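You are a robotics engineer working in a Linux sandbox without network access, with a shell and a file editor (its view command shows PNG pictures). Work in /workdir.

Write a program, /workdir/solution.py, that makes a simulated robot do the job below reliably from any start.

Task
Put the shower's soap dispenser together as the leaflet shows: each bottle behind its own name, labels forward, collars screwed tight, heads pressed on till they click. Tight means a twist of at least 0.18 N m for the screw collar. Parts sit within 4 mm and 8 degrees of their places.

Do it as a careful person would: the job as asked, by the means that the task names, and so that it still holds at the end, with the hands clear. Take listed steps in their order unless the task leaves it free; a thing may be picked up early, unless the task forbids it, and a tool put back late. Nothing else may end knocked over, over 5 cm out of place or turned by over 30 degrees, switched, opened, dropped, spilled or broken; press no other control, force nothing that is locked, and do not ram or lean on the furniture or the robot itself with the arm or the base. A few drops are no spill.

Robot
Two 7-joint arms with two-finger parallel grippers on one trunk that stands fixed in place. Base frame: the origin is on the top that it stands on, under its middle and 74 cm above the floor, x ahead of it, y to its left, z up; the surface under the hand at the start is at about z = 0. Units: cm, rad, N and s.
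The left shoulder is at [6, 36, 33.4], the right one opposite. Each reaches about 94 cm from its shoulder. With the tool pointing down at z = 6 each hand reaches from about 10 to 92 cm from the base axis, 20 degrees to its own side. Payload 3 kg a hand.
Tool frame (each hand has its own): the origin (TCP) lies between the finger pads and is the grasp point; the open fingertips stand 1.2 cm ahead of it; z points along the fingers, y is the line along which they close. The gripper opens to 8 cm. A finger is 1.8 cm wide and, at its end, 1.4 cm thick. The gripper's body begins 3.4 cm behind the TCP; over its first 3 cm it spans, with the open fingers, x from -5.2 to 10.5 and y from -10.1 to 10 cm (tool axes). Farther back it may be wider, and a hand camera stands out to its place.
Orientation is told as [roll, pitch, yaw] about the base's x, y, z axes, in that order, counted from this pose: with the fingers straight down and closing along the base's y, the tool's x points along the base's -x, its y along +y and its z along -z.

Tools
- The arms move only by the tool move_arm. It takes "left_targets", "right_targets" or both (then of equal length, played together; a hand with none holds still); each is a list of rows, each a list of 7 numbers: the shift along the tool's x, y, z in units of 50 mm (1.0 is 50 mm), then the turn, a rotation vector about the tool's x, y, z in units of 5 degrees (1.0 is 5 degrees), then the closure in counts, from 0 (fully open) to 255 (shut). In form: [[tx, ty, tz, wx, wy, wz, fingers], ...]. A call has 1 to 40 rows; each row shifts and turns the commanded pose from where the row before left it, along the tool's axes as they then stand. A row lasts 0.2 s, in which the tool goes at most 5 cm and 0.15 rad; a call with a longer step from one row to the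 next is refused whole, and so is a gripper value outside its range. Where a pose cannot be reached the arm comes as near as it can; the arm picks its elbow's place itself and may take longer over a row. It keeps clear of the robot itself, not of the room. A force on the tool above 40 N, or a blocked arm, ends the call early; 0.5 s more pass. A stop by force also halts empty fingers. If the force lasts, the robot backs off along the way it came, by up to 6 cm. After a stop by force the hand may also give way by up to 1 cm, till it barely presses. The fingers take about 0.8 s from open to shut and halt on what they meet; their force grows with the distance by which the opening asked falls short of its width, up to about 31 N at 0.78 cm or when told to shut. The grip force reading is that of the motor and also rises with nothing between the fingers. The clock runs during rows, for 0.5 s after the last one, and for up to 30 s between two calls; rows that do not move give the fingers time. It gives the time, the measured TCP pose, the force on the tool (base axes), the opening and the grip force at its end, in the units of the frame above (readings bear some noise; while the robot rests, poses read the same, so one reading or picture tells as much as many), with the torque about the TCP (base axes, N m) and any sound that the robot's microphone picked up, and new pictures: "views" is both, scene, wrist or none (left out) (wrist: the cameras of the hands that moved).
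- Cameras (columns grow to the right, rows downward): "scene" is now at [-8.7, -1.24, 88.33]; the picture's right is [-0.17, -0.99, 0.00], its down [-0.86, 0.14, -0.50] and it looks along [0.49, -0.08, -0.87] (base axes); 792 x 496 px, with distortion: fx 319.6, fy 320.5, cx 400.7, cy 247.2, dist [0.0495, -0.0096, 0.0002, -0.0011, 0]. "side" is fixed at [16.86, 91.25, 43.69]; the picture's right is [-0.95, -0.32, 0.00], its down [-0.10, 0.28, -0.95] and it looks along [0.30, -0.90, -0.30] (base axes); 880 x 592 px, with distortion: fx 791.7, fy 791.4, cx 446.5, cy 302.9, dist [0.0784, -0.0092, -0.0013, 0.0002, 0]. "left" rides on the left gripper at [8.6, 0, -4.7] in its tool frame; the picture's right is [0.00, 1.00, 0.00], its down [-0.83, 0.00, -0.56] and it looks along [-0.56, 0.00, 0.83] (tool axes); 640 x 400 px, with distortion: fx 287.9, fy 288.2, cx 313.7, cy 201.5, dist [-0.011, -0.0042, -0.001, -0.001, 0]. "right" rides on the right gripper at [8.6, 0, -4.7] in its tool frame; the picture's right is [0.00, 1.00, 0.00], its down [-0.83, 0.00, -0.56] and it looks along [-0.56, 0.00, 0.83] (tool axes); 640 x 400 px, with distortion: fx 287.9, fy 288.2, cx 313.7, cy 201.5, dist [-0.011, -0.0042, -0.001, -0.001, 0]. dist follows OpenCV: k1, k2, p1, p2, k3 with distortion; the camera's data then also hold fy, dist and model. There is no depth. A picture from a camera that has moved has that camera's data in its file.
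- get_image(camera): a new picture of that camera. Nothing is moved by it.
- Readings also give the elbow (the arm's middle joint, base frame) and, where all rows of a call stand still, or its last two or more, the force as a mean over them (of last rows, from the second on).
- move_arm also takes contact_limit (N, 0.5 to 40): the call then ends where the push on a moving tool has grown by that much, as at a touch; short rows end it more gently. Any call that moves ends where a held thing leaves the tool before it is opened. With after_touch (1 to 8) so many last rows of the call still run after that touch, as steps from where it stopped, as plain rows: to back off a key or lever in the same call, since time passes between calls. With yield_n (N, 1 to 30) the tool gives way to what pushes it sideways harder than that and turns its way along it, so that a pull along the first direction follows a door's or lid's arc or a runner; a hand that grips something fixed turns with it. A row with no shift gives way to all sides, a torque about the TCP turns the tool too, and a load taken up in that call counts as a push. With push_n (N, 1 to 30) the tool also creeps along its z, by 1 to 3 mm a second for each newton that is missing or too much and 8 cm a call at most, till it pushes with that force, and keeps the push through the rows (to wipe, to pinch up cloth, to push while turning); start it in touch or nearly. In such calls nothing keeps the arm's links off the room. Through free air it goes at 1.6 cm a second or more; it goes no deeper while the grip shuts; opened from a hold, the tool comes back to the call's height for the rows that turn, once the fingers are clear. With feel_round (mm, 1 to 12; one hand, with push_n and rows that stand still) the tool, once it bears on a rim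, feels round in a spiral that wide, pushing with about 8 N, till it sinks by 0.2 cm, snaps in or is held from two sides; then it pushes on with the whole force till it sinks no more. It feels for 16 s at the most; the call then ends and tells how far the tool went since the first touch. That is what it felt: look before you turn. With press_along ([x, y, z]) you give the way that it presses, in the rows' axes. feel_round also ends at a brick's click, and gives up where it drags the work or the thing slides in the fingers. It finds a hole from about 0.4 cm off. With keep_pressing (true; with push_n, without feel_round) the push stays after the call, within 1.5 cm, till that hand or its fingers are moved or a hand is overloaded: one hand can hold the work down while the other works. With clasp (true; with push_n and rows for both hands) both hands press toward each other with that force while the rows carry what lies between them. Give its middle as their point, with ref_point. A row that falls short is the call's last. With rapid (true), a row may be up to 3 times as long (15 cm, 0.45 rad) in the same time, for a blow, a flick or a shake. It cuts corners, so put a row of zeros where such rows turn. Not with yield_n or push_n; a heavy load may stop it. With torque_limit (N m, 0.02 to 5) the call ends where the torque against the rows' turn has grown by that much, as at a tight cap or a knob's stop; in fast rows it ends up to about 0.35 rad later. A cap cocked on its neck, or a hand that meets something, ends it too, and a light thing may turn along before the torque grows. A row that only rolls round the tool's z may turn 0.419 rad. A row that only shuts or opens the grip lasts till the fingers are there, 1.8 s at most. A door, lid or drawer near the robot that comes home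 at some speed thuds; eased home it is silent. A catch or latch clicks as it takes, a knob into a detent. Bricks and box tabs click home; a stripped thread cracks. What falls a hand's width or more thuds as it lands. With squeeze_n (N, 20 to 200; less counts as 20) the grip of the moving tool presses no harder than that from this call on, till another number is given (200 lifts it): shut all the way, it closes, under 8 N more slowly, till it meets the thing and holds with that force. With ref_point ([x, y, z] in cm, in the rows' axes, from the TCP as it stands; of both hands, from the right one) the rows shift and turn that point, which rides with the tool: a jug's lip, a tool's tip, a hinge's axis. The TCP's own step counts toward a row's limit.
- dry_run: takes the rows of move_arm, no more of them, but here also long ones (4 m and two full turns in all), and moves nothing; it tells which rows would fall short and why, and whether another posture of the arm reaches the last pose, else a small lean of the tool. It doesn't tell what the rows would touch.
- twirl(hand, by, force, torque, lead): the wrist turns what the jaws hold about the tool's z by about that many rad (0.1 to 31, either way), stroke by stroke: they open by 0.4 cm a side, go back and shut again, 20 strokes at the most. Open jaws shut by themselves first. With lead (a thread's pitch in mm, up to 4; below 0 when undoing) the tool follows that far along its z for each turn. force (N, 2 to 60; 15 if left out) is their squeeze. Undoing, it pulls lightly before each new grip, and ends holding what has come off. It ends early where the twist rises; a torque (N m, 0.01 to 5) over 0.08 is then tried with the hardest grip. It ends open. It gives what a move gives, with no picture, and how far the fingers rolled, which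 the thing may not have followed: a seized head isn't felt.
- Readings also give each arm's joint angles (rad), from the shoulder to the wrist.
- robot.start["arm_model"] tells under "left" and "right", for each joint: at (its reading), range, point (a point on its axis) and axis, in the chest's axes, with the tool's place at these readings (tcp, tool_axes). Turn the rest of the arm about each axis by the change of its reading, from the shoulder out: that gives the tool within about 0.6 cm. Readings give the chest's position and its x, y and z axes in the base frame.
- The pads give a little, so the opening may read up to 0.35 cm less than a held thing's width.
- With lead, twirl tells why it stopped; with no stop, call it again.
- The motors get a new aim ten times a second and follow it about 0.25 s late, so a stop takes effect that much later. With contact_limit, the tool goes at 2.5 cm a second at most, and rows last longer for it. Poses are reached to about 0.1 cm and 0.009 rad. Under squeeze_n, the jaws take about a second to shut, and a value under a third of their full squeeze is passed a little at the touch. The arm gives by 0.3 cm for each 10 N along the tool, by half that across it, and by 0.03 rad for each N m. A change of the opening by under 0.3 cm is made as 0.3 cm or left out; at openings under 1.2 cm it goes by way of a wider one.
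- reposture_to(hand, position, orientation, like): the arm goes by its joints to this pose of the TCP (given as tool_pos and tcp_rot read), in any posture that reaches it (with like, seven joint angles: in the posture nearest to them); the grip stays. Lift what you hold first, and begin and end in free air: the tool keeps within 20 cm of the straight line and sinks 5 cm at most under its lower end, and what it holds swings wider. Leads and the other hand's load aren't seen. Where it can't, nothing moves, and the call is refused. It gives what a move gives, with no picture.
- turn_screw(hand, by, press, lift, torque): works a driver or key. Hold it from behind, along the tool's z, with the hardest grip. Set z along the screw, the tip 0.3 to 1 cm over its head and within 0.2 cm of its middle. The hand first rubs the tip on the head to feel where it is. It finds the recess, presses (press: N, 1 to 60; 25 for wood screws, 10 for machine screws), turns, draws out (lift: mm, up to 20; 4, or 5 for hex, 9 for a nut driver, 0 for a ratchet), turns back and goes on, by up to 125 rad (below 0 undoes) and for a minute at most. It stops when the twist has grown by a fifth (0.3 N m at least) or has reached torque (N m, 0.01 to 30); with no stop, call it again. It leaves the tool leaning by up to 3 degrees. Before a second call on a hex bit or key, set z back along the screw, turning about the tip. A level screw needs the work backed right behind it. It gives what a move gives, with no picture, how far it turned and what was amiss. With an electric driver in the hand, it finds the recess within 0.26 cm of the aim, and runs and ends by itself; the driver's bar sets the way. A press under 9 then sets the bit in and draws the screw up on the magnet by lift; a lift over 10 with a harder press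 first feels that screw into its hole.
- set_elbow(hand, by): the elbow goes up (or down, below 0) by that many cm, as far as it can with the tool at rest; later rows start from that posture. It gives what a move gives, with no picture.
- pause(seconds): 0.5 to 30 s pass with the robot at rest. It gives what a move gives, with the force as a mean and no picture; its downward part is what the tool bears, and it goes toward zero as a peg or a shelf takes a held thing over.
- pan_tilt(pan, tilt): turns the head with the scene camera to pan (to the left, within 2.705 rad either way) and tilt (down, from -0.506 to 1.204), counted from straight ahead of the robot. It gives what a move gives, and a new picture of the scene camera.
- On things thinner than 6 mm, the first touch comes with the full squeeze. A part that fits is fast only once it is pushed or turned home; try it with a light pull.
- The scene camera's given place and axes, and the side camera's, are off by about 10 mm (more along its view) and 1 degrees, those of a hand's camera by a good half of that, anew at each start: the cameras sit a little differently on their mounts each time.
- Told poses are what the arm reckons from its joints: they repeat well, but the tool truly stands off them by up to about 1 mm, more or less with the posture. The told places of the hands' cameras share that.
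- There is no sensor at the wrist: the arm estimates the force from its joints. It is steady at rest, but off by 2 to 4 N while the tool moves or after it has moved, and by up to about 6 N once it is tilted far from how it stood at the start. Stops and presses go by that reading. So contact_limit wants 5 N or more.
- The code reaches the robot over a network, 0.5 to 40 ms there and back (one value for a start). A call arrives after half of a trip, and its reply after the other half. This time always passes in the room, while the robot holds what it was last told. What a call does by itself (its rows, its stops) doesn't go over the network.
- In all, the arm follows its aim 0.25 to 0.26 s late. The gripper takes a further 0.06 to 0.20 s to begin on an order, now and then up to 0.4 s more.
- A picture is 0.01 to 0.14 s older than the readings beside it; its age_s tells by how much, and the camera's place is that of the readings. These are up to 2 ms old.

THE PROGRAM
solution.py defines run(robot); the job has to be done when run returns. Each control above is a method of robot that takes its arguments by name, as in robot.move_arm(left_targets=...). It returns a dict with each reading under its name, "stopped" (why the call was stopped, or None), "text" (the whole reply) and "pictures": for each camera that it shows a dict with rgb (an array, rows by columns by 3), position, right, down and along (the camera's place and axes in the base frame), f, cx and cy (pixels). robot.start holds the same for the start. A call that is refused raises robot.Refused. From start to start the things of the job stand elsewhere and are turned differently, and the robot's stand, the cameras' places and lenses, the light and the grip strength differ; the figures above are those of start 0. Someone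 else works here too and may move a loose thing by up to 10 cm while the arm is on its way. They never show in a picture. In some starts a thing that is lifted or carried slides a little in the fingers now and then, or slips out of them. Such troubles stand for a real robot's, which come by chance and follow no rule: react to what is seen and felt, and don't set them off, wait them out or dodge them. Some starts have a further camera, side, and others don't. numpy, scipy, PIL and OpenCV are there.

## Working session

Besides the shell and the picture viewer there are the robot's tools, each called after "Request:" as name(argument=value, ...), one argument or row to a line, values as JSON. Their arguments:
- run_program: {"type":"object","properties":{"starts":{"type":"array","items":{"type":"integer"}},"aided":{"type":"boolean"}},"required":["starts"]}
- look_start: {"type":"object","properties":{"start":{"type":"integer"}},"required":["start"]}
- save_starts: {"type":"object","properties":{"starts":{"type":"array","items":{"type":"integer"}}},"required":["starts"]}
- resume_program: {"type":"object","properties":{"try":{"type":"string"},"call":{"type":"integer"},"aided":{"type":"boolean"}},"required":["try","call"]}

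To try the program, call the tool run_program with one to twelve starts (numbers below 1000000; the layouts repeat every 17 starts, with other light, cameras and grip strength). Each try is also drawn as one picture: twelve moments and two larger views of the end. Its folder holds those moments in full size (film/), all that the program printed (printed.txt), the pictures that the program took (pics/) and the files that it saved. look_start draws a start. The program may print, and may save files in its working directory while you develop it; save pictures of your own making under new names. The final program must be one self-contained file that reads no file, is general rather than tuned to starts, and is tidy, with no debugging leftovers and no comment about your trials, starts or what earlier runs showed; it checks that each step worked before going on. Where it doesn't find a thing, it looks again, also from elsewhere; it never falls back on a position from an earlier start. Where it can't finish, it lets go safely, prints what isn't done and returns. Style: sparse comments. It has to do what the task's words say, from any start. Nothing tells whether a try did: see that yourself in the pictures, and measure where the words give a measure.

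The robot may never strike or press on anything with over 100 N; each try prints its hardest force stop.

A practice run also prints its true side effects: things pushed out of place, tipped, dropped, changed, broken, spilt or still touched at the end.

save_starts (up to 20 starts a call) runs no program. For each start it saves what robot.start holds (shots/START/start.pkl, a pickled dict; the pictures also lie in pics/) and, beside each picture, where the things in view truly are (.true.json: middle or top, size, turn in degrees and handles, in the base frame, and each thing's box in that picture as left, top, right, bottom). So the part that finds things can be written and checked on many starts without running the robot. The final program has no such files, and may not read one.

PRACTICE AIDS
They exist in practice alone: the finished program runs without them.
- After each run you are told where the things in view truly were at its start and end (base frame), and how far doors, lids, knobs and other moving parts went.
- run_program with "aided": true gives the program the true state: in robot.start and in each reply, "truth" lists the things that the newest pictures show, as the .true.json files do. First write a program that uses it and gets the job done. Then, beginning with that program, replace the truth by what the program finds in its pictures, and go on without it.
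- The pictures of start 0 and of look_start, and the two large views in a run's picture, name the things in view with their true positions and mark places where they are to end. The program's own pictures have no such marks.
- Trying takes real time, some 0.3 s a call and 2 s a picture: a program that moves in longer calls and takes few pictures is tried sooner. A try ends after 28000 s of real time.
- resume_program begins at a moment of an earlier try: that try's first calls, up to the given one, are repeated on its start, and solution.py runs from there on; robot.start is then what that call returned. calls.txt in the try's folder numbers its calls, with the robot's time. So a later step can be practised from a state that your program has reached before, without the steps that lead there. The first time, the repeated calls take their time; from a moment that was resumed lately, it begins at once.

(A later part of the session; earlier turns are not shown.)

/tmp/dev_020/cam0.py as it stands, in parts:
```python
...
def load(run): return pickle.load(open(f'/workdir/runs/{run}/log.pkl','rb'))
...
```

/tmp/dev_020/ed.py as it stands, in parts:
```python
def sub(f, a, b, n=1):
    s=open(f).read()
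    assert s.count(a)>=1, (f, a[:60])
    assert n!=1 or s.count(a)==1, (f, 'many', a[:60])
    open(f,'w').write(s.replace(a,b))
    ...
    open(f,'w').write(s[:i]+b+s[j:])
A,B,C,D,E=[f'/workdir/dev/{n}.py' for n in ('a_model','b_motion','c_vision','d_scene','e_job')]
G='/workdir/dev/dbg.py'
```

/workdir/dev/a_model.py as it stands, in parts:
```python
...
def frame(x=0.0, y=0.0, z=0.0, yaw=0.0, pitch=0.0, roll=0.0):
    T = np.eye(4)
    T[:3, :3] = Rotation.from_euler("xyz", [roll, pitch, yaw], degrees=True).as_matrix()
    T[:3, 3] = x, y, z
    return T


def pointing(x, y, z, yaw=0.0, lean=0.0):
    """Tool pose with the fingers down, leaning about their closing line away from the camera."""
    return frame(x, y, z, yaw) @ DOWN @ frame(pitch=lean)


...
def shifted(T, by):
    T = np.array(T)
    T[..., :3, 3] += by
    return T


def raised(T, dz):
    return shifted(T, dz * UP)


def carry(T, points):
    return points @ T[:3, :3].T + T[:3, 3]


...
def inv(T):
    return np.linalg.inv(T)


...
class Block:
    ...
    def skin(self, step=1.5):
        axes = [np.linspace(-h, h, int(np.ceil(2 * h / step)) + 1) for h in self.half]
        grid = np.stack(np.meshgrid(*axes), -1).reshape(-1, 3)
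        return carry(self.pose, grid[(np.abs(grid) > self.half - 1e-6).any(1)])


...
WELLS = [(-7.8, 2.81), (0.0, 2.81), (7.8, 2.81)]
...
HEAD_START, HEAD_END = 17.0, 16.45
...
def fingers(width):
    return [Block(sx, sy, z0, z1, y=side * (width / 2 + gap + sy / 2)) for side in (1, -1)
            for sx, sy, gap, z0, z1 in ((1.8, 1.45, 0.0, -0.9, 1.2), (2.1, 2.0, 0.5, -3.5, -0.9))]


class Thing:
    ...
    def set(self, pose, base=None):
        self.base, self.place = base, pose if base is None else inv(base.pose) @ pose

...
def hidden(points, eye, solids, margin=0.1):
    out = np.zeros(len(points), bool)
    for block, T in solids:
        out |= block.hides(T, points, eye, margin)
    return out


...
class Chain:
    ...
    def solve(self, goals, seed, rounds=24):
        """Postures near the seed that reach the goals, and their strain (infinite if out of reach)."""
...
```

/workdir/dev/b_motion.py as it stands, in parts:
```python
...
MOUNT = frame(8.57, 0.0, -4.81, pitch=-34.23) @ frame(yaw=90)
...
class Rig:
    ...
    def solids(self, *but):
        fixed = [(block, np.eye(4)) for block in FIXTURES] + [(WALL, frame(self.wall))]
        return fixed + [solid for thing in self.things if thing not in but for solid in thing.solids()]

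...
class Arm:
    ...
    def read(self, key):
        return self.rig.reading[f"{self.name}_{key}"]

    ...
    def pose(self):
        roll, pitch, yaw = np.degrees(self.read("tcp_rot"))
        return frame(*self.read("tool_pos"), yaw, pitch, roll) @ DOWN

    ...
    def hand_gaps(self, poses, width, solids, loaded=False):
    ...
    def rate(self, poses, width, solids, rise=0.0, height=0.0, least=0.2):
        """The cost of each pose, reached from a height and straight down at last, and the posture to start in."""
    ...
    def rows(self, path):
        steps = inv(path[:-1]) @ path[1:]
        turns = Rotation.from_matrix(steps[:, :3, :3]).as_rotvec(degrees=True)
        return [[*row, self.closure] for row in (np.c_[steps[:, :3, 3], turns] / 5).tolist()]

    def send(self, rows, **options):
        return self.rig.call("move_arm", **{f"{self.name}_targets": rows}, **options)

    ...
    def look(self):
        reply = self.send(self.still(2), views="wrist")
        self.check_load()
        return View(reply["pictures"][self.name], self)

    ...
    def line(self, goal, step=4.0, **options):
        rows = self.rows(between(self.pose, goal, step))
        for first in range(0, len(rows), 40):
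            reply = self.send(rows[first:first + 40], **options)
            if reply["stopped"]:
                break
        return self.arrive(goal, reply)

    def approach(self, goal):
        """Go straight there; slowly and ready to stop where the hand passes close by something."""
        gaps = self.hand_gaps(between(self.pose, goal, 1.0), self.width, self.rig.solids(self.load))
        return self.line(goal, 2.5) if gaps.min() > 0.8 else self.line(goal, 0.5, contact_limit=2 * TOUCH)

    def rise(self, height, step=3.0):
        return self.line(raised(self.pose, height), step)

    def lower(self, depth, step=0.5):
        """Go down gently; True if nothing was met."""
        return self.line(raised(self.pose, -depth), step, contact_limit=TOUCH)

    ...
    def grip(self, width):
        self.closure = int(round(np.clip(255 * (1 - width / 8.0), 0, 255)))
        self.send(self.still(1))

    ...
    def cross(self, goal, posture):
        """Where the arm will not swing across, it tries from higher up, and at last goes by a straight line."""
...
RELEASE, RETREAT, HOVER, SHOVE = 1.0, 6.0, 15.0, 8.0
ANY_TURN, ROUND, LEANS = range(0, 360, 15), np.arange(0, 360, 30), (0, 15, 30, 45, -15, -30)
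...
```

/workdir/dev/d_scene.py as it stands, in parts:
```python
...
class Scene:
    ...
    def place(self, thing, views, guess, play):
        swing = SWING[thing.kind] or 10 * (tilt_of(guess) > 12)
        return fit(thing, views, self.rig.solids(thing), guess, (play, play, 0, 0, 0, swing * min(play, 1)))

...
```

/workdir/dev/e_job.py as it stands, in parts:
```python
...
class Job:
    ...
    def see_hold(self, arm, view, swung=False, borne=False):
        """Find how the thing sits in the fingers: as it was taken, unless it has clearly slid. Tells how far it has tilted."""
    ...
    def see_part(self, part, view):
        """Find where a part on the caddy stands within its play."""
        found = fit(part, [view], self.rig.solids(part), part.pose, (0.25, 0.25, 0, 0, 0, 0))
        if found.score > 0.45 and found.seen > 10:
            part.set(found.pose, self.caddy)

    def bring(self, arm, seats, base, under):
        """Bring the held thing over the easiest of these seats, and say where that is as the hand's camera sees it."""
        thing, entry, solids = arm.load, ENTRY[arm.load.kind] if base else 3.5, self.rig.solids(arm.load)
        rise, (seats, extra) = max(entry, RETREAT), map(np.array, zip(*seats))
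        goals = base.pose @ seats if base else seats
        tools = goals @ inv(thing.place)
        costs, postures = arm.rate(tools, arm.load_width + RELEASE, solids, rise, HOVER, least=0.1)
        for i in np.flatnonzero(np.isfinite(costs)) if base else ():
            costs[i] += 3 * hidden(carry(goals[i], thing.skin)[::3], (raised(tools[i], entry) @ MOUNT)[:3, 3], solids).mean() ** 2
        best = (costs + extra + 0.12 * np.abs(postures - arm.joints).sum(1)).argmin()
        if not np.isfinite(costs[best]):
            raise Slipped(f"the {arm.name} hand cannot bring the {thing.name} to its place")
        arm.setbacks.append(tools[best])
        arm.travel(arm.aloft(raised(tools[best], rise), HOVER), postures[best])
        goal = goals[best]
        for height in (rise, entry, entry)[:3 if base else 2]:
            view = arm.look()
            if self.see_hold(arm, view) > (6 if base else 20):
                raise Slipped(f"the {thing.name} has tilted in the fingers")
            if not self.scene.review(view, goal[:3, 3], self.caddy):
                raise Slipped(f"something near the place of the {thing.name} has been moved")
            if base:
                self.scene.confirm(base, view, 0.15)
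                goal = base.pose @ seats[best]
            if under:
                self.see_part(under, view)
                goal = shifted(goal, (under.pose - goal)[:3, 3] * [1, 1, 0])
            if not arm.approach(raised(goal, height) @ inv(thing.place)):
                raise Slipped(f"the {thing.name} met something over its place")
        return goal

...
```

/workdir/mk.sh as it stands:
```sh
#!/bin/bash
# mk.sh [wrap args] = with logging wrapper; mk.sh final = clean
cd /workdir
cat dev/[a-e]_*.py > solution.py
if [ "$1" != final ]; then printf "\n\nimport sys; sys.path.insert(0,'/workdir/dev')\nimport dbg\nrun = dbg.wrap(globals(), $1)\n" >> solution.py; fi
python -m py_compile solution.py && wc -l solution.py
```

```bash
cd /workdir && cat > /tmp/e.py <<'EOF'
import sys; sys.path.insert(0,'/workdir/dev')
from ed import *
sub(E,'''    def bring(self, arm, seats, base, under):''','''    def peek(self, arm, tool, part):
        """A pose beside this one from which the camera sees the top of a part, past the fingers and what they hold."""
        asides = [np.zeros(3)] + [reach * frame(yaw=yaw)[:3, 0] for reach in (1.5, 3.0) for yaw in ROUND]
        poses, top = np.array([shifted(tool, aside) for aside in asides]), carry(part.pose, part.skin[part.skin[:, 2] > 1])
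        costs = 0.05 * np.linalg.norm(asides, axis=1) + np.minimum(arm.chain.solve(poses, arm.joints)[1], 50) / 20
        costs += 9 * (arm.hand_gaps(poses, arm.width, self.rig.solids(arm.load), True) < 0.8)
        for i, T in enumerate(poses):
            blinds = [(block, T) for block in fingers(arm.width)] + [(block, T @ arm.load.place) for block in arm.load.shape]
            costs[i] += hidden(top, (T @ MOUNT)[:3, 3], blinds, 0.35).mean()
        return poses[costs.argmin()]

    def bring(self, arm, seats, base, under):''')
sub(E,'''        for height in (rise, entry, entry)[:3 if base else 2]:
''','''        for stage, height in enumerate((rise, entry, entry)[:3 if base else 2]):
''')
sub(E,'''            if not arm.approach(raised(goal, height) @ inv(thing.place)):
''','''            tool = raised(goal, height) @ inv(thing.place)
            if not arm.approach(self.peek(arm, tool, under) if stage == 1 and under and under.kind == "pump" else tool):
''')
EOF
python /tmp/e.py; cat dev/ed.py; cat dev/rep.py; cat dev/show.py
```

```text
def sub(f, a, b, n=1):
    s=open(f).read()
    assert s.count(a)>=1, (f, a[:60])
    assert n!=1 or s.count(a)==1, (f, 'many', a[:60])
    open(f,'w').write(s.replace(a,b))
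def between(f, a, z, b):
    s=open(f).read(); i=s.index(a); j=s.index(z,i) if z else len(s)
    open(f,'w').write(s[:i]+b+s[j:])
A,B,C,D,E=[f'/workdir/dev/{n}.py' for n in ('a_model','b_motion','c_vision','d_scene','e_job')]
G='/workdir/dev/dbg.py'
"""rebuild a Job at a logged look"""
from show import *
np.set_printoptions(precision=2,suppress=True,linewidth=170)
def state(run,n):
    v,T,e=look(run,n);s=int(run.split('start')[1])
    start=pickle.load(open(f'/workdir/shots/{s%17}/start.pkl','rb'));job=Job(Fake(start));rig=job.rig;rig.reading=e['reply']
    for t,(k,c,p,b) in zip(rig.things,e['things']): t.set(p)
    for t,(k,c,p,b) in zip(rig.things,e['things']):
        if b=='Thing': t.set(p,job.scene.stand if k=='pump' and p[2,3]<12.6 else job.caddy)
    return job,rig,e
def topmap(rig,th,box=(20,65,-25,20),S=10,extra=()):
    im=np.full(((box[1]-box[0])*S,(box[3]-box[2])*S,3),255,np.uint8)
    for t,sol in [(t,t.solids()) for t in rig.things]+[(None,extra)]:
        for b,T in sol:
            p=carry(T,b.corners);h=cv2.convexHull(np.c_[(box[3]-p[:,1])*S,(box[1]-p[:,0])*S].astype(np.int32))
            cv2.polylines(im,[h],True,(0,0,255) if t is th else (0,160,0) if t is None else (255-int(p[:,2].max()*13).__and__(255),80,0),1)
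    return im
"""show.py run:view[:x,y,w,h] ... -> v/a.png with the fits of that look"""
from lib import *
load_parts(globals(),'a_model','b_motion','c_vision','d_scene','e_job')
LOGS={}
def look(run,n):
    if run not in LOGS: LOGS[run]=pickle.load(open(glob.glob(f'/workdir/runs/{run}/log.pkl')[0],'rb'))
    e=LOGS[run][n];a=FakeArm(e['hand']);a.fix=e['fix'];a.width=e['reply'][e['hand']+'_width'];v=View(e['pic'],a);T=[]
    for k,c,p,b in e['things']:
        t=Thing(k,c);t.set(p);t.b=b;T.append(t)
    return v,T,e
def mine(T,kind,colour,pose):
    return min((t for t in T if t.kind==kind and t.colour==colour and t.pose is not None),key=lambda t:np.linalg.norm((t.pose-pose)[:3,3]))
if __name__=='__main__':
    ims=[]
    for a in sys.argv[1:]:
        run,n,*box=a.split(':');v,T,e=look(run,int(n));items=[]
        for k,c,guess,doubt,pivot,pose,score in e['fits']:
            t=mine(T,k,c,guess);items.append((t,pose,[s for u in T if u is not t for s in u.solids()]))
        x,y,w=map(int,box[0].split(',')) if box else (0,0,640);sc=max(1,round(640/w))
        im=draw(globals(),v,items,sc)[y*sc:(y+w*5//8)*sc,x*sc:(x+w)*sc];ims.append(cv2.resize(im,(640,400)))
    sheet(ims,'/workdir/v/a.png',2 if len(ims)<5 else 3)
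```

```bash
cd /workdir && cat > dev/x2.py <<'EOF'
self.leave=lambda:None
rng=np.random.default_rng(int(open('/workdir/dev/count').read()))
arm=rig.arms[1];arm.closure=255;T0=arm.pose;p=T0[:2,3]
th=[h for h in sc.heads if h.pose[2,3]>10][0];th.set(th.pose,arm);arm.load=th;arm.load_width=arm.width
th.set(shifted(th.pose,(raised(sc.caddy.pose@frame(*WELLS[0],HEAD_END),1.8)-th.pose)[:3,3]*0),arm);self.taken_as=th.place
pump=min(sc.pumps,key=lambda q:abs(q.place[0,3]-WELLS[0][0]));goal=sc.caddy.pose@frame(*WELLS[0],HEAD_END)
def tru():
    return {t['name'].split()[-1]:t for t in rig.reading.get('truth',[]) if np.hypot(t['centre'][0]-p[0],t['centre'][1]-p[1])<4.5 and 'caddy' not in t['name']}
left=rig.arms[0];b=sc.bottles['green']
tools=np.array([pointing(42.4,-6.2,z,yaw,lean) for z in (6.5,8) for yaw in (90,270) for lean in (65,75,85,-65,-75)])
tools=tools[tools[:,1,2]<0];back=np.array([t@frame(z=-8) for t in tools])
costs,post=left.rate(back,8.0,rig.solids(),0,HOVER);c2=left.rate(tools,8.0,rig.solids())[0];i=(costs+c2).argmin()
left.cross(back[i],post[i]);left.grip(8.0);left.line(tools[i],1.0,contact_limit=8)
for n in range(70):
    r=(0,.14)[n%2];off=r*frame(yaw=rng.uniform(0,360))[:3,0]
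    tool=raised(goal,1.8)@inv(th.place);pk=self.peek(arm,tool,pump);arm.line(pk,2.5)
    v=arm.look();self.see_hold(arm,v);self.see_part(pump,v);goal=shifted(goal,(pump.pose-goal)[:3,3]*[1,1,0]);T=tru();tp=T['pump']['centre']
    arm.line(shifted(raised(goal,1.8),off)@inv(th.place),2.5);e=(th.pose-goal)[:2,3]
    arm.lower(th.pose[2,3]-HEAD_START+.065,0.2);z=th.pose[2,3];F=arm.read('contact_force');arm.look();T=tru()
    log(f"PRINT r {r} peek {(pk-tool)[:2,3].round(1)} puerr {(goal[:2,3]-tp[:2]).round(2)} e {e.round(2)} |{np.linalg.norm(e):.2f}| z {z:.2f} Fz {F[2]} rel {(T['collar']['yaw']-T['bottle']['yaw'])%360} bo {T['bottle']['centre'][2]}/{T['bottle']['tilt']} he {T['head']['centre'][2]-arm.pose[2,3]:.2f}")
    if z<17.14:
        arm.line(shifted(arm.pose,(np.array([42.35,-7.15,0])-th.pose[:3,3])*[1,1,0]),.3);left.grip(0.0);arm.rise(1.5,.5);left.grip(8.0)
    else: arm.rise(1.3,.5)
    if abs(T['head']['centre'][2]-arm.pose[2,3]+.75+1.4)>.5: break
EOF
echo 1 > dev/count; ./mk.sh "resume=('027_start38',105,open('/workdir/dev/x2.py').read())"
```

```text
1806 solution.py
```

Request:
resume_program(
  try="027_start38",
  call=418,
  aided=true,
)

```text
start 38: the program ran to its end; ended at 1641 s after 628 calls; force stops 0; side effects: pump head2 is still touched; picture: runs/043_start38/film.png
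truly, at the start (base frame, cm): dispenser caddy middle [39.5, -15.0, 1.8], turned -90.0 degrees; drip tray middle [25.7, -17.1, 1.1], turned 86.0 degrees; green dispenser bottle middle [44.6, 14.6, 6.1], turned 123.0 degrees; dip pump middle [50.2, -35.8, 8.8], turned -95.0 degrees; orange dispenser bottle middle [36.4, 14.7, 6.1], turned -99.0 degrees; dip pump middle [49.7, -41.8, 8.8], turned -95.0 degrees; blue dispenser bottle middle [31.9, 5.4, 6.1], turned -58.0 degrees; dip pump middle [49.2, -47.8, 8.8], turned -95.0 degrees; screw collar middle [32.8, -31.9, 1.0], turned -3.0 degrees; pump head middle [21.5, -31.6, 1.1], turned -119.0 degrees; screw collar middle [40.7, -37.2, 1.0], turned 98.0 degrees; pump head middle [26.5, -37.4, 1.1], turned -73.0 degrees; screw collar middle [38.5, -44.1, 1.0], turned 94.0 degrees; pump head middle [26.7, -47.0, 1.1], turned -93.0 degrees; leaflet middle [64.4, 1.1, 13.3], turned -100.0 degrees; pump stand middle [49.7, -41.8, 6.1], turned -95.0 degrees
truly, at the end (base frame, cm): dispenser caddy middle [39.5, -15.0, 1.8], turned -90.0 degrees; drip tray middle [36.1, -14.9, 3.9], turned 90.0 degrees; green dispenser bottle middle [42.4, -7.1, 7.1], turned -90.0 degrees; dip pump middle [42.3, -22.8, 9.8], turned -73.0 degrees; orange dispenser bottle middle [42.3, -15.0, 7.1], turned -91.0 degrees; dip pump middle [42.3, -15.0, 9.8], turned -64.0 degrees; blue dispenser bottle middle [42.3, -22.8, 7.1], turned -90.0 degrees; dip pump middle [42.3, -7.2, 9.8], turned -7.0 degrees; screw collar middle [42.4, -7.1, 13.0], turned -89.0 degrees; pump head middle [21.5, -31.6, 1.1], turned -119.0 degrees; screw collar middle [42.3, -15.0, 12.7], turned 122.0 degrees; pump head middle [26.5, -37.4, 1.1], turned -73.0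 degrees; screw collar middle [42.3, -22.8, 12.7], turned 121.0 degrees; pump head middle [40.8, -7.1, 19.3], turned -88.0 degrees; leaflet middle [64.4, 1.1, 13.3], turned -100.0 degrees; pump stand middle [49.7, -41.8, 6.1], turned -95.0 degrees
```

```bash
cd /workdir && grep PRINT runs/043_start38/log.txt | cut -c19-220; tail -3 runs/043_start38/log.txt | cut -c1-200
```

```text
r 0 peek [ 2.6 -1.5] puerr [-0.23 -0.03] e [0.   0.06] |0.06| z 17.02 Fz 1.4 rel 96.0 bo 7.1/0 he -0.79
 r 0.14 peek [ 2.6 -1.5] puerr [-0.23 -0.03] e [0.13 0.01] |0.13| z 17.06 Fz 2.0 rel 96.0 bo 7.1/0 he -0.82
 r 0 peek [ 2.6 -1.5] puerr [-0.13 -0.03] e [-0.03 -0.02] |0.04| z 17.07 Fz 1.8 rel 96.0 bo 7.1/0 he -0.83
 r 0.14 peek [ 2.6 -1.5] puerr [-0.13 -0.03] e [ 0.08 -0.02] |0.08| z 17.03 Fz 3.1 rel 96.0 bo 7.1/0 he -0.79
 r 0 peek [ 2.6 -1.5] puerr [-0.23 -0.03] e [0.04 0.  ] |0.04| z 17.12 Fz 0.5 rel 96.0 bo 7.1/0 he -0.79
 r 0.14 peek [ 2.6 -1.5] puerr [-0.23 -0.13] e [-0.18  0.08] |0.20| z 17.12 Fz 3.5 rel 121.0 bo 7.1/0 he -0.78
 r 0 peek [ 2.6 -1.5] puerr [-0.13 -0.03] e [0.06 0.01] |0.06| z 17.05 Fz 2.5 rel 121.0 bo 7.1/0 he -0.81
 r 0.14 peek [ 2.6 -1.5] puerr [-0.13 -0.13] e [-0.14  0.13] |0.20| z 17.15 Fz 3.5 rel 121.0 bo 7.1/0 he -0.81
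 r 0 peek [ 2.6 -1.5] puerr [-0.13 -0.13] e [-0.02  0.05] |0.05| z 17.02 Fz 4.3 rel 121.0 bo 7.1/0 he -0.78
 r 0.14 peek [ 2.6 -1.5] puerr [-0.13 -0.13] e [0.07 0.04] |0.09| z 17.04 Fz 3.7 rel 121.0 bo 7.1/0 he -0.80
 r 0 peek [ 2.6 -1.5] puerr [-0.13 -0.13] e [ 0.03 -0.  ] |0.03| z 17.02 Fz 1.9 rel 121.0 bo 7.1/0 he -0.88
T r 0.14 peek [ 2.6 -1.5] puerr [-0.13 -0.13] e [-0.14  0.04] |0.14| z 17.15 Fz 0.6 rel 121.0 bo 7.1/0 he -0.81
T r 0 peek [ 2.6 -1.5] puerr [-0.13 -0.13] e [0.02 0.08] |0.08| z 17.05 Fz 2.2 rel 121.0 bo 7.1/0 he -0.81
T r 0.14 peek [ 2.6 -1.5] puerr [-0.13 -0.13] e [ 0.03 -0.17] |0.17| z 17.04 Fz 2.4 rel 121.0 bo 7.1/0 he -0.80
T r 0 peek [ 2.6 -1.5] puerr [-0.13 -0.13] e [0.05 0.03] |0.06| z 17.05 Fz 1.7 rel 121.0 bo 7.1/0 he -0.81
T r 0.14 peek [ 2.6 -1.5] puerr [-0.13 -0.13] e [-0.14  0.04] |0.15| z 17.12 Fz 1.2 rel 121.0 bo 7.1/0 he -0.78
T r 0 peek [ 2.6 -1.5] puerr [-0.23 -0.13] e [-0.05  0.04] |0.07| z 16.99 Fz 2.6 rel 130.0 bo 7.1/0 he -0.95
T r 0.14 peek [ 2.6 -1.5] puerr [-0.23 -0.13] e [-0.15  0.03] |0.16| z 17.01 Fz 0.9 rel 130.0 bo 7.1/0 he -0.87
T r 0 peek [ 2.6 -1.5] puerr [-0.23 -0.13] e [0.05 0.02] |0.05| z 16.95 Fz 3.2 rel 129.0 bo 7.1/0 he -0.91
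T r 0.14 peek [ 2.6 -1.5] puerr [-0.13 -0.13] e [-0.05  0.12] |0.13| z 16.96 Fz 0.1 rel 129.0 bo 7.1/0 he -0.91
T r 0 peek [ 2.6 -1.5] puerr [-0.13 -0.13] e [-0.05 -0.08] |0.10| z 17.00 Fz 2.1 rel 129.0 bo 7.1/0 he -0.96
T r 0.14 peek [ 2.6 -1.5] puerr [-0.23 -0.13] e [-0.03  0.16] |0.16| z 17.03 Fz 1.1 rel 129.0 bo 7.1/0 he -0.89
T r 0 peek [ 2.6 -1.5] puerr [-0.23 -0.13] e [-0.02  0.  ] |0.02| z 17.02 Fz -0.1 rel 129.0 bo 7.1/0 he -0.88
T r 0.14 peek [ 2.6 -1.5] puerr [-0.23 -0.13] e [ 0.13 -0.  ] |0.13| z 17.04 Fz 1.6 rel 129.0 bo 7.1/0 he -0.90
T r 0 peek [ 2.6 -1.5] puerr [-0.23 -0.13] e [0.02 0.01] |0.03| z 16.98 Fz 1.4 rel 129.0 bo 7.1/0 he -0.83
T r 0.14 peek [ 2.6 -1.5] puerr [-0.23 -0.03] e [-0.02 -0.11] |0.12| z 16.95 Fz 2.2 rel 129.0 bo 7.1/0 he -0.91
T r 0 peek [ 2.6 -1.5] puerr [-0.13 -0.03] e [ 0.01 -0.02] |0.02| z 16.99 Fz 1.1 rel 130.0 bo 7.1/0 he -0.95
T r 0.14 peek [ 2.6 -1.5] puerr [-0.13 -0.03] e [-0.05  0.21] |0.21| z 16.95 Fz -0.8 rel 130.0 bo 7.1/0 he -0.91
T r 0 peek [ 2.6 -1.5] puerr [-0.23 -0.03] e [0.   0.07] |0.07| z 16.96 Fz 2.8 rel 129.0 bo 7.1/0 he -0.92
T r 0.14 peek [ 2.6 -1.5] puerr [-0.23 -0.03] e [ 0.19 -0.04] |0.19| z 17.01 Fz 0.7 rel 129.0 bo 7.1/0 he -0.87
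T r 0 peek [ 2.6 -1.5] puerr [-0.23 -0.03] e [-0.04  0.  ] |0.04| z 16.99 Fz 2.3 rel 130.0 bo 7.1/0 he -0.84
T r 0.14 peek [ 2.6 -1.5] puerr [-0.23 -0.03] e [0.13 0.12] |0.18| z 16.98 Fz 1.9 rel 129.0 bo 7.1/0 he -0.84
T r 0 peek [ 2.6 -1.5] puerr [-0.23 -0.13] e [-0.02  0.04] |0.04| z 16.95 Fz -0.3 rel 129.0 bo 7.1/0 he -0.87
T r 0.14 peek [ 2.6 -1.5] puerr [-0.23 -0.13] e [ 0.03 -0.2 ] |0.20| z 17.06 Fz 3.6 rel 129.0 bo 7.1/0 he -0.92
T r 0 peek [ 2.6 -1.5] puerr [-0.13 -0.13] e [0.   0.03] |0.03| z 17.02 Fz 1.2 rel 129.0 bo 7.1/0 he -0.88
T r 0.14 peek [ 2.6 -1.5] puerr [-0.23 -0.03] e [ 0.15 -0.06] |0.16| z 17.03 Fz 0.9 rel 130.0 bo 7.1/0 he -0.89
T r 0 peek [ 2.6 -1.5] puerr [-0.23 -0.03] e [-0.05 -0.03] |0.06| z 16.99 Fz 0.6 rel 130.0 bo 7.1/0 he -0.94
T r 0.14 peek [ 2.6 -1.5] puerr [-0.23 -0.13] e [-0.13 -0.02] |0.14| z 17.02 Fz 0.9 rel 130.0 bo 7.1/0 he -0.88
T r 0 peek [ 2.6 -1.5] puerr [-0.23 -0.13] e [-0.03 -0.01] |0.04| z 16.94 Fz -1.0 rel 130.0 bo 7.1/0 he -0.91
T r 0.14 peek [ 2.6 -1.5] puerr [-0.23 -0.03] e [0.12 0.1 ] |0.15| z 16.97 Fz 3.5 rel 130.0 bo 7.1/0 he -0.93
T r 0 peek [ 2.6 -1.5] puerr [-0.23 -0.03] e [-0.02 -0.04] |0.04| z 16.96 Fz 0.2 rel 130.0 bo 7.1/0 he -0.93
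T r 0.14 peek [ 2.6 -1.5] puerr [-0.23 -0.13] e [ 0.06 -0.11] |0.13| z 16.91 Fz 1.5 rel 130.0 bo 7.1/0 he -0.87
T r 0 peek [ 2.6 -1.5] puerr [-0.23  0.07] e [ 0.05 -0.02] |0.05| z 16.99 Fz 2.3 rel 130.0 bo 7.1/0 he -0.95
T r 0.14 peek [ 2.6 -1.5] puerr [-0.23 -0.03] e [-0.08  0.12] |0.14| z 17.01 Fz -0.5 rel 130.0 bo 7.1/0 he -0.87
T r 0 peek [ 2.6 -1.5] puerr [-0.23 -0.13] e [0.08 0.04] |0.09| z 16.97 Fz 2.1 rel 130.0 bo 7.1/0 he -0.83
T r 0.14 peek [ 2.6 -1.5] puerr [-0.23 -0.03] e [-0.19 -0.01] |0.20| z 16.99 Fz 1.0 rel 130.0 bo 7.1/0 he -0.96
T r 0 peek [ 2.6 -1.5] puerr [-0.23 -0.13] e [ 0.   -0.03] |0.03| z 16.95 Fz 0.3 rel 131.0 bo 7.1/0 he -0.91
T r 0.14 peek [ 2.6 -1.5] puerr [-0.23 -0.03] e [ 0.04 -0.16] |0.16| z 17.03 Fz -1.4 rel 131.0 bo 7.1/0 he -0.90
T r 0 peek [ 2.6 -1.5] puerr [-0.23 -0.13] e [0.04 0.01] |0.04| z 16.99 Fz 0.8 rel 130.0 bo 7.1/0 he -0.85
T r 0.14 peek [ 2.6 -1.5] puerr [-0.23 -0.03] e [ 0.09 -0.1 ] |0.13| z 16.95 Fz -0.8 rel 131.0 bo 7.1/0 he -0.91
T r 0 peek [ 2.6 -1.5] puerr [-0.23 -0.03] e [ 0.02 -0.01] |0.03| z 16.99 Fz -0.2 rel 131.0 bo 7.1/0 he -0.85
T r 0.14 peek [ 2.6 -1.5] puerr [-0.23 -0.13] e [-0.   -0.17] |0.17| z 16.97 Fz 2.3 rel 130.0 bo 7.1/0 he -0.93
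T r 0 peek [ 2.6 -1.5] puerr [-0.23 -0.03] e [-0.07 -0.03] |0.08| z 16.92 Fz -0.4 rel 131.0 bo 7.1/0 he -0.88
T r 0.14 peek [ 2.6 -1.5] puerr [-0.23 -0.03] e [ 0.06 -0.13] |0.14| z 16.95 Fz 1.4 rel 131.0 bo 7.1/0 he -0.91
T r 0 peek [ 2.6 -1.5] puerr [-0.23 -0.03] e [0.03 0.01] |0.03| z 17.03 Fz -0.2 rel 129.0 bo 7.1/0 he -0.89
T r 0.14 peek [ 2.6 -1.5] puerr [-0.23 -0.13] e [0.1  0.11] |0.15| z 16.97 Fz 1.2 rel 129.0 bo 7.1/0 he -0.83
T r 0 peek [ 2.6 -1.5] puerr [-0.23 -0.13] e [-0.06  0.04] |0.07| z 16.93 Fz -1.6 rel 129.0 bo 7.1/0 he -0.88
T r 0.14 peek [ 2.6 -1.5] puerr [-0.23 -0.13] e [ 0.12 -0.11] |0.16| z 16.94 Fz 1.8 rel 130.0 bo 7.1/0 he -0.79
T r 0 peek [ 2.6 -1.5] puerr [-0.23 -0.03] e [ 0.01 -0.03] |0.03| z 16.97 Fz 0.9 rel 130.0 bo 7.1/0 he -0.83
T r 0.14 peek [ 2.6 -1.5] puerr [-0.23 -0.13] e [-0.2   0.02] |0.20| z 16.95 Fz -0.5 rel 130.0 bo 7.1/0 he -0.82
T r 0 peek [ 2.6 -1.5] puerr [-0.23 -0.13] e [-0.06  0.03] |0.07| z 16.94 Fz 2.3 rel 131.0 bo 7.1/0 he -0.80
T r 0.14 peek [ 2.6 -1.5] puerr [-0.23 -0.13] e [0.17 0.01] |0.17| z 16.97 Fz 1.5 rel 131.0 bo 7.1/0 he -0.82
T r 0 peek [ 2.6 -1.5] puerr [-0.23 -0.13] e [-0.01  0.01] |0.02| z 17.03 Fz -0.8 rel 359.0 bo 7.1/0 he -0.88
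T r 0.14 peek [ 2.6 -1.5] puerr [-0.23 -0.03] e [-0.09 -0.16] |0.18| z 16.97 Fz 0.1 rel 359.0 bo 7.1/0 he -0.84
T r 0 peek [ 2.6 -1.5] puerr [-0.23 -0.13] e [-0.08  0.01] |0.08| z 16.94 Fz 0.0 rel 1.0 bo 7.1/0 he -0.81
T r 0.14 peek [ 2.6 -1.5] puerr [-0.33 -0.13] e [-0.02  0.11] |0.12| z 17.00 Fz -1.5 rel 1.0 bo 7.1/0 he -0.87
T r 0 peek [ 2.6 -1.5] puerr [-0.23 -0.13] e [-0.03  0.04] |0.05| z 16.92 Fz 0.5 rel 1.0 bo 7.1/0 he -0.88
T r 0.14 peek [ 2.6 -1.5] puerr [-0.33 -0.23] e [-0.09 -0.11] |0.14| z 17.01 Fz 1.1 rel 1.0 bo 7.1/0 he -0.87
T r 0 peek [ 2.6 -1.5] puerr [-0.23 -0.13] e [ 0.02 -0.01] |0.02| z 16.97 Fz -0.4 rel 1.0 bo 7.1/0 he -0.85
T r 0.14 peek [ 2.6 -1.5] puerr [-0.23 -0.03] e [0.14 0.01] |0.14| z 16.90 Fz 2.3 rel 1.0 bo 7.1/0 he -0.86
[1636.9 c624] PRINT r 0.14 peek [ 2.6 -1.5] puerr [-0.23 -0.03] e [0.14 0.01] |0.14| z 16.90 Fz 2.3 rel 1.0 bo 7.1/0 he -0.86
[1641.3 c628] RESUME DONE
[1641.3 c628] cpu 22
```

```bash
cd /workdir && grep -m4 'see_part\|turned head' runs/043_start38/log.txt | cut -c1-160; cd dev; python show.py 043_start38:0 043_start38:1 027_start38:105 027_start35:116; python - <<'EOF'
import pickle,numpy as np
L=pickle.load(open('/workdir/runs/043_start38/log.pkl','rb'));last=None;off=[]
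for i,e in enumerate(L):
    r=e['reply'];p=r['right_tool_pos'];T={t['name'].split()[-1]:t for t in r['truth'] if np.hypot(t['centre'][0]-42.3,t['centre'][1]+7.1)<4.5 and 'caddy' not in t['name']}
    if 'collar' not in T or 'bottle' not in T: continue
    rel=(T['collar']['yaw']-T['bottle']['yaw'])%360
    if i%2: off.append(np.array(T['pump']['centre'][:2])-p[:2])
    if last is not None and abs(rel-last)>2: print(i,last,rel,p,T['pump']['centre'],T['pump']['yaw'],T['head']['centre'],T['head']['tilt'])
    last=rel
print(np.mean(off,0),np.std(off,0))
EOF
```

```text
[ 913.5 c6]     v0 turned head s0.81 n102 moved 0.05/0.8 err -0.00 -0.08 0.01 yaw -0.2 tilt 0/0.3
[ 913.5 c6]     v0 see_part pump s0.93 n6 moved 0.13/0.0 err -0.18 0.08 -0.00 yaw 0.1 tilt 0/0.0
[ 924.4 c15]     v2 turned head s0.83 n102 moved 0.02/0.7 err 0.04 -0.05 0.07 yaw -0.2 tilt 1/0.2
[ 924.4 c15]     v2 see_part pump s1.00 n7 moved 0.16/0.0 err -0.06 -0.02 -0.00 yaw 0.1 tilt 0/0.0
10 96.0 121.0 [44.85, -8.72, 20.14] [42.4, -7.1, 9.8] -39.0 [43.3, -8.7, 19.3] 2
33 121.0 130.0 [42.21, -7.22, 18.85] [42.3, -7.2, 9.8] -28.0 [40.7, -7.2, 17.9] 8
125 131.0 359.0 [42.22, -7.22, 18.88] [42.3, -7.3, 9.8] -19.0 [40.7, -7.2, 18.0] 8
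128 359.0 1.0 [44.82, -8.69, 20.12] [42.4, -7.1, 9.8] -9.0 [43.3, -8.7, 19.3] 8
[0.10871429 0.07142857] [0.12356515 0.08360256]
```

View /workdir/v/a.png

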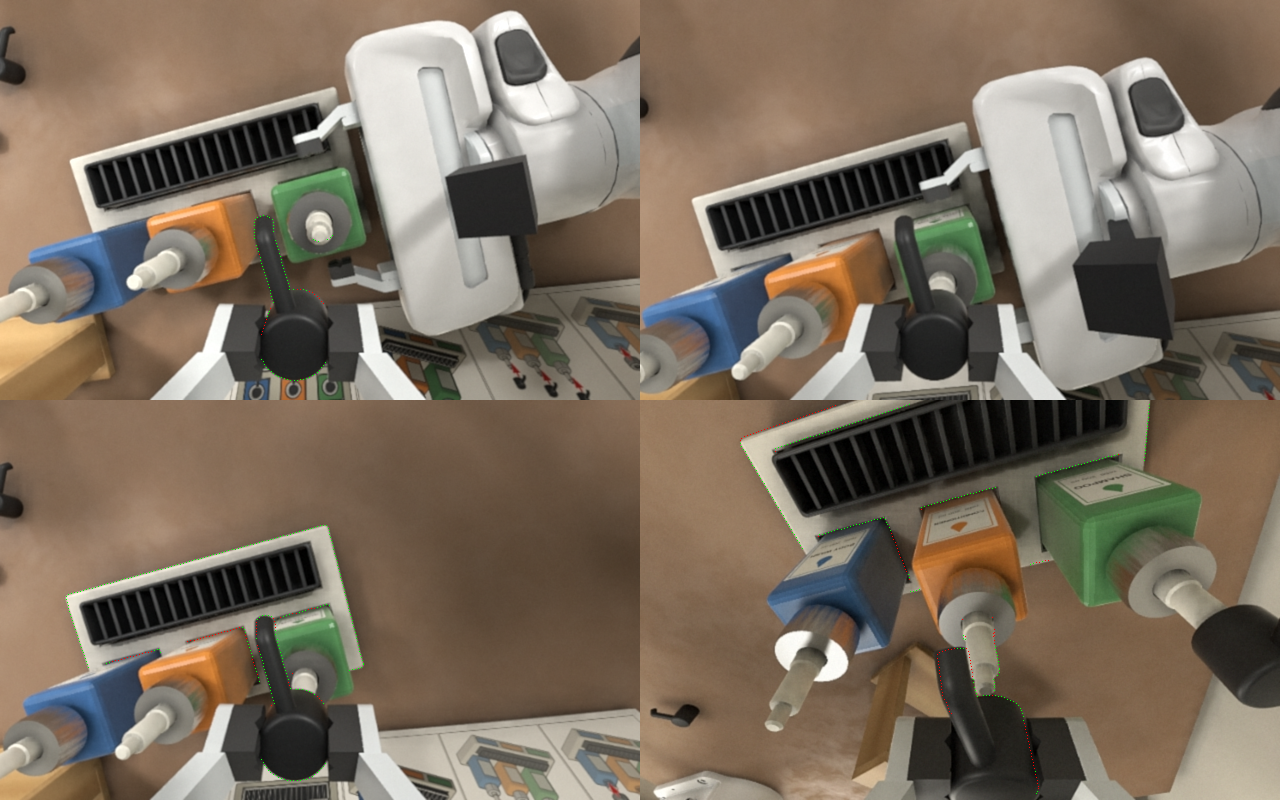

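```bash
cd /workdir && cat > dev/x4.py <<'EOF'
import time
self.leave=lambda:None
seed=int(open('/workdir/dev/count').read());open('/workdir/dev/count','w').write(str(seed+1));rng=np.random.default_rng(seed)
arm=rig.arms[1];arm.closure=255;T0=arm.pose;p=T0[:2,3];t0=time.time()
def tru():
    return {t['name'].split()[-1]:t for t in rig.reading.get('truth',[]) if np.hypot(t['centre'][0]-p[0],t['centre'][1]-p[1])<4.5 and 'caddy' not in t['name']}
left=rig.arms[0]
tools=np.array([pointing(42.4,-6.2,z,yaw,lean) for z in (6.5,8) for yaw in (90,270) for lean in (65,75,85,-65,-75)])
tools=tools[tools[:,1,2]<0];back=np.array([t@frame(z=-8) for t in tools])
costs,post=left.rate(back,8.0,rig.solids(),0,HOVER);c2=left.rate(tools,8.0,rig.solids())[0];i=(costs+c2).argmin()
left.cross(back[i],post[i]);left.grip(8.0);left.line(tools[i],1.0,contact_limit=8);left.grip(0.0);arm.look();T=tru()
def at(dx,dy,z): return shifted(T0,np.array([c[0]+.02+dx,c[1]-.03+dy,z+1.81])-T0[:3,3])
def off(r=.1): return r*np.sqrt(rng.uniform())*frame(yaw=rng.uniform(0,360))[:2,0]
last=None
for n in range(120):
    mode='ABCD'[n%4];c=T['pump']['centre'];P=[]
    if mode in 'AB':
        arm.line(at(0,0,17.5),.5);P=[at(0,0,17.5)]
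        for k in range(6):
            o=off();lo=17.12 if mode=='A' else 16.9
            P+=[at(*o,17.45),at(*o,17.3),at(*o,lo),at(*o,lo),at(*o,17.3),at(*o,17.5)]
    elif mode=='C':
        arm.line(at(0,0,17.5),.5);arm.line(at(0,0,16.9),.3);P=[at(0,0,16.9)]+[at(*off(),z) for z in (16.95,16.9,16.8,16.9)*9]
    else:
        arm.line(at(0,0,17.5),.5);arm.line(at(0,0,17.12),.3);P=[at(0,0,17.12)]+[at(*(.13*frame(yaw=40*k)[:2,0]),17.13) for k in range(36)]
    r=arm.send(arm.rows(np.array(P)));F=arm.read('contact_force');arm.look();T=tru()
    if len(T)<4: log('PRINT lost',T);break
    now=((T['collar']['yaw']-T['bottle']['yaw'])%360,round(T['head']['centre'][2]-arm.pose[2,3],2),T['head']['tilt'])
    log('PRINT',n,mode,now,arm.pose[:3,3].round(2),F,T['pump']['centre'],T['pump']['yaw'],r['stopped'],round(time.time()-t0))
    if abs(now[1]+.78)>.25 or now[2]>5 or time.time()-t0>1500: break
EOF
echo 1 > dev/count; ./mk.sh "resume=('027_start38',105,open('/workdir/dev/x4.py').read())"
```

```text
1806 solution.py
```

Request:
resume_program(
  try="027_start38",
  call=418,
  aided=true,
)

```text
start 38: the program ran to its end; ended at 1457 s after 198 calls; force stops 0; side effects: pump bottle0 is still touched; pump head2 is still touched; picture: runs/044_start38/film.png
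truly, at the start (base frame, cm): dispenser caddy middle [39.5, -15.0, 1.8], turned -90.0 degrees; drip tray middle [25.7, -17.1, 1.1], turned 86.0 degrees; green dispenser bottle middle [44.6, 14.6, 6.1], turned 123.0 degrees; dip pump middle [50.2, -35.8, 8.8], turned -95.0 degrees; orange dispenser bottle middle [36.4, 14.7, 6.1], turned -99.0 degrees; dip pump middle [49.7, -41.8, 8.8], turned -95.0 degrees; blue dispenser bottle middle [31.9, 5.4, 6.1], turned -58.0 degrees; dip pump middle [49.2, -47.8, 8.8], turned -95.0 degrees; screw collar middle [32.8, -31.9, 1.0], turned -3.0 degrees; pump head middle [21.5, -31.6, 1.1], turned -119.0 degrees; screw collar middle [40.7, -37.2, 1.0], turned 98.0 degrees; pump head middle [26.5, -37.4, 1.1], turned -73.0 degrees; screw collar middle [38.5, -44.1, 1.0], turned 94.0 degrees; pump head middle [26.7, -47.0, 1.1], turned -93.0 degrees; leaflet middle [64.4, 1.1, 13.3], turned -100.0 degrees; pump stand middle [49.7, -41.8, 6.1], turned -95.0 degrees
truly, at the end (base frame, cm): dispenser caddy middle [39.5, -15.0, 1.8], turned -90.0 degrees; drip tray middle [36.1, -14.9, 3.9], turned 90.0 degrees; green dispenser bottle middle [42.4, -7.2, 7.1], turned -90.0 degrees; dip pump middle [42.3, -22.8, 9.8], turned -73.0 degrees; orange dispenser bottle middle [42.3, -15.0, 7.1], turned -91.0 degrees; dip pump middle [42.3, -15.0, 9.8], turned -64.0 degrees; blue dispenser bottle middle [42.3, -22.8, 7.1], turned -90.0 degrees; dip pump middle [42.4, -7.2, 9.8], turned -44.0 degrees; screw collar middle [42.4, -7.1, 12.8], turned 7.0 degrees; pump head middle [21.5, -31.6, 1.1], turned -119.0 degrees; screw collar middle [42.3, -15.0, 12.7], turned 122.0 degrees; pump head middle [26.5, -37.4, 1.1], turned -73.0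 degrees; screw collar middle [42.3, -22.8, 12.7], turned 121.0 degrees; pump head middle [40.9, -7.2, 18.0], turned -88.0 degrees; leaflet middle [64.4, 1.1, 13.3], turned -100.0 degrees; pump stand middle [49.7, -41.8, 6.1], turned -95.0 degrees
```

```bash
cd /workdir && grep PRINT runs/044_start38/log.txt | sed 's/.*PRINT//; s/np.float64//' | cut -c1-120 | head -60; tail -3 runs/044_start38/log.txt | cut -c1-200
```

```text
 0 A (96.0, (-0.81), 0) [42.4  -7.21 19.21] [1.1, -1.0, 0.5] [42.4, -7.2, 9.8] -44.0 None 53
 1 B (96.0, (-0.79), 0) [42.51 -7.23 19.29] [0.7, -1.3, 0.2] [42.4, -7.2, 9.8] -44.0 None 78
 2 C (96.0, (-0.73), 1) [42.43 -7.2  18.83] [3.0, -2.6, 1.2] [42.3, -7.1, 9.8] -44.0 None 107
 3 D (96.0, (-0.83), 3) [42.41 -7.25 18.93] [0.6, 0.4, 2.3] [42.4, -7.2, 9.8] -44.0 None 137
 4 A (96.0, (-0.84), 2) [42.47 -7.21 19.24] [1.9, -0.8, -0.1] [42.4, -7.2, 9.8] -44.0 None 163
 5 B (96.0, (-0.86), 2) [42.38 -7.15 19.26] [0.2, -0.4, -1.3] [42.4, -7.2, 9.8] -44.0 None 186
 6 C (96.0, (-0.84), 2) [42.4  -7.27 18.84] [0.8, -1.1, 3.2] [42.3, -7.2, 9.8] -44.0 None 214
 7 D (96.0, (-0.79), 3) [42.42 -7.27 18.99] [1.0, 1.1, 1.2] [42.4, -7.2, 9.8] -44.0 None 241
 8 A (96.0, (-0.85), 3) [42.4  -7.33 19.25] [2.3, -2.0, -1.2] [42.3, -7.2, 9.8] -44.0 None 266
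 9 B (96.0, (-0.86), 3) [42.24 -7.27 19.26] [2.6, -0.9, -1.6] [42.3, -7.2, 9.8] -44.0 None 292
 10 C (96.0, (-0.81), 3) [42.37 -7.23 18.81] [0.6, -2.0, 2.5] [42.3, -7.2, 9.8] -44.0 None 321
 11 D (96.0, (-0.86), 3) [42.33 -7.34 18.96] [1.3, 1.2, -0.5] [42.3, -7.2, 9.8] -44.0 None 349
 12 A (96.0, (-0.85), 3) [42.36 -7.26 19.25] [1.3, -0.4, -1.4] [42.3, -7.2, 9.8] -44.0 None 375
 13 B (96.0, (-0.81), 3) [42.28 -7.25 19.21] [1.1, -0.1, -1.4] [42.3, -7.2, 9.8] -44.0 None 400
 14 C (96.0, (-0.83), 3) [42.45 -7.23 18.83] [-1.9, -2.5, 3.2] [42.4, -7.2, 9.8] -44.0 None 427
 15 D (96.0, (-0.84), 3) [42.46 -7.3  18.94] [-1.0, 2.2, 0.8] [42.4, -7.2, 9.8] -44.0 None 456
 16 A (96.0, (-0.8), 3) [42.47 -7.23 19.2 ] [1.0, -1.0, 0.4] [42.4, -7.2, 9.8] -44.0 None 482
 17 B (96.0, (-0.83), 3) [42.37 -7.24 19.33] [2.8, -0.7, -0.1] [42.4, -7.2, 9.8] -44.0 None 506
 18 C (96.0, (-0.8), 3) [42.41 -7.2  18.8 ] [0.8, -1.5, 4.1] [42.4, -7.2, 9.8] -44.0 None 533
 19 D (96.0, (-0.88), 3) [42.49 -7.31 18.98] [-0.2, -0.8, -0.3] [42.4, -7.2, 9.8] -44.0 None 559
 20 A (96.0, (-0.78), 3) [42.49 -7.3  19.18] [0.8, -0.8, -0.7] [42.4, -7.2, 9.8] -44.0 None 584
 21 B (96.0, (-0.82), 3) [42.49 -7.3  19.32] [2.0, -0.2, -1.8] [42.4, -7.2, 9.8] -44.0 None 610
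 22 C (96.0, (-0.8), 3) [42.49 -7.21 18.8 ] [0.0, -1.7, 1.3] [42.4, -7.2, 9.8] -44.0 None 640
 23 D (96.0, (-0.83), 3) [42.47 -7.3  18.93] [0.4, 1.5, 0.0] [42.4, -7.2, 9.8] -44.0 None 662
 24 A (96.0, (-0.82), 3) [42.49 -7.35 19.22] [0.3, 0.2, -1.3] [42.4, -7.2, 9.8] -44.0 None 684
 25 B (96.0, (-0.8), 3) [42.44 -7.22 19.3 ] [1.1, -0.5, -0.1] [42.4, -7.2, 9.8] -44.0 None 705
 26 C (96.0, (-0.82), 3) [42.44 -7.22 18.82] [3.5, -0.9, 2.2] [42.4, -7.2, 9.8] -44.0 None 736
 27 D (96.0, (-0.8), 3) [42.5  -7.37 18.9 ] [0.6, 0.8, 3.8] [42.4, -7.2, 9.8] -44.0 None 763
 28 A (96.0, (-0.78), 2) [42.53 -7.28 19.28] [0.0, -0.3, -0.4] [42.4, -7.2, 9.8] -44.0 None 785
 29 B (96.0, (-0.82), 2) [42.44 -7.27 19.22] [2.4, -0.8, -0.4] [42.4, -7.2, 9.8] -44.0 None 809
 30 C (96.0, (-0.83), 2) [42.45 -7.18 18.83] [-0.1, -1.4, 2.9] [42.4, -7.2, 9.8] -44.0 None 842
 31 D (96.0, (-0.83), 2) [42.5  -7.33 18.93] [0.8, 0.5, 1.0] [42.4, -7.2, 9.8] -44.0 None 873
 32 A (96.0, (-0.78), 2) [42.53 -7.31 19.18] [0.6, 0.3, -1.6] [42.4, -7.2, 9.8] -44.0 None 897
 33 B (96.0, (-0.82), 2) [42.46 -7.32 19.32] [2.3, -1.0, -1.1] [42.4, -7.2, 9.9] -44.0 None 922
 34 C (96.0, (-0.81), 3) [42.47 -7.21 18.81] [0.3, 0.9, 1.7] [42.4, -7.2, 9.8] -44.0 None 956
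 35 D (96.0, (-0.76), 2) [42.48 -7.29 18.96] [1.3, -0.1, 0.7] [42.4, -7.2, 9.8] -44.0 None 986
 36 A (96.0, (-0.83), 2) [42.53 -7.25 19.23] [1.3, -0.1, -1.0] [42.4, -7.2, 9.9] -44.0 None 1008
 37 B (96.0, (-0.84), 2) [42.52 -7.29 19.24] [0.3, -1.5, 0.4] [42.4, -7.2, 9.9] -44.0 None 1030
 38 C (96.0, (-0.8), 2) [42.47 -7.2  18.8 ] [0.9, -1.8, 1.5] [42.4, -7.2, 9.8] -44.0 None 1062
 39 D (96.0, (-0.79), 2) [42.51 -7.31 18.89] [0.7, 0.4, 2.0] [42.4, -7.2, 9.8] -44.0 None 1092
 40 A (96.0, (-0.84), 2) [42.5  -7.32 19.24] [1.1, -0.9, -2.3] [42.4, -7.2, 9.9] -44.0 None 1115
 41 B (96.0, (-0.76), 2) [42.49 -7.11 19.26] [1.4, -0.3, -1.2] [42.4, -7.2, 9.9] -44.0 None 1138
 42 C (96.0, (-0.81), 2) [42.48 -7.22 18.81] [1.2, -0.7, 3.8] [42.4, -7.2, 9.8] -44.0 None 1170
 43 D (96.0, (-0.81), 2) [42.48 -7.32 18.91] [0.5, -0.7, 0.3] [42.4, -7.2, 9.8] -44.0 None 1199
 44 A (96.0, (-0.77), 2) [42.46 -7.3  19.27] [2.0, -0.9, 0.4] [42.4, -7.2, 9.9] -44.0 None 1223
 45 B (96.0, (-0.75), 2) [42.48 -7.14 19.25] [0.1, -2.0, -1.9] [42.4, -7.2, 9.9] -44.0 None 1247
 46 C (97.0, (-0.81), 2) [42.55 -7.25 18.81] [-1.4, -2.2, 6.6] [42.4, -7.2, 9.8] -44.0 None 1281
 47 D (97.0, (-0.8), 2) [42.56 -7.31 18.9 ] [-1.0, 2.0, 0.9] [42.4, -7.2, 9.8] -44.0 None 1310
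 48 A (97.0, (-0.76), 2) [42.41 -7.34 19.26] [1.4, -1.2, -1.3] [42.4, -7.2, 9.8] -44.0 None 1335
 49 B (97.0, (-0.79), 2) [42.38 -7.31 19.29] [2.3, -0.1, -1.3] [42.4, -7.2, 9.8] -44.0 None 1364
 50 C (97.0, (-0.82), 2) [42.51 -7.21 18.82] [-2.7, -0.8, 2.3] [42.4, -7.2, 9.8] -44.0 None 1399
 51 D (97.0, (-0.78), 2) [42.45 -7.34 18.88] [2.5, 0.1, 2.5] [42.4, -7.2, 9.8] -44.0 None 1431
 52 A (97.0, (-0.76), 2) [42.56 -7.17 19.26] [0.7, -0.8, -1.4] [42.4, -7.2, 9.9] -44.0 None 1457
 53 B (97.0, (-0.79), 2) [42.42 -7.23 19.19] [0.3, 0.3, -0.4] [42.4, -7.2, 9.9] -44.0 None 1481
 54 C (97.0, (-0.84), 2) [42.47 -7.27 18.84] [0.7, -0.2, 1.8] [42.4, -7.2, 9.8] -44.0 None 1508
[1456.6 c198] PRINT 54 C (97.0, np.float64(-0.84), 2) [42.47 -7.27 18.84] [0.7, -0.2, 1.8] [42.4, -7.2, 9.8] -44.0 None 1508
[1456.6 c198] RESUME DONE
[1456.6 c198] cpu 3
```

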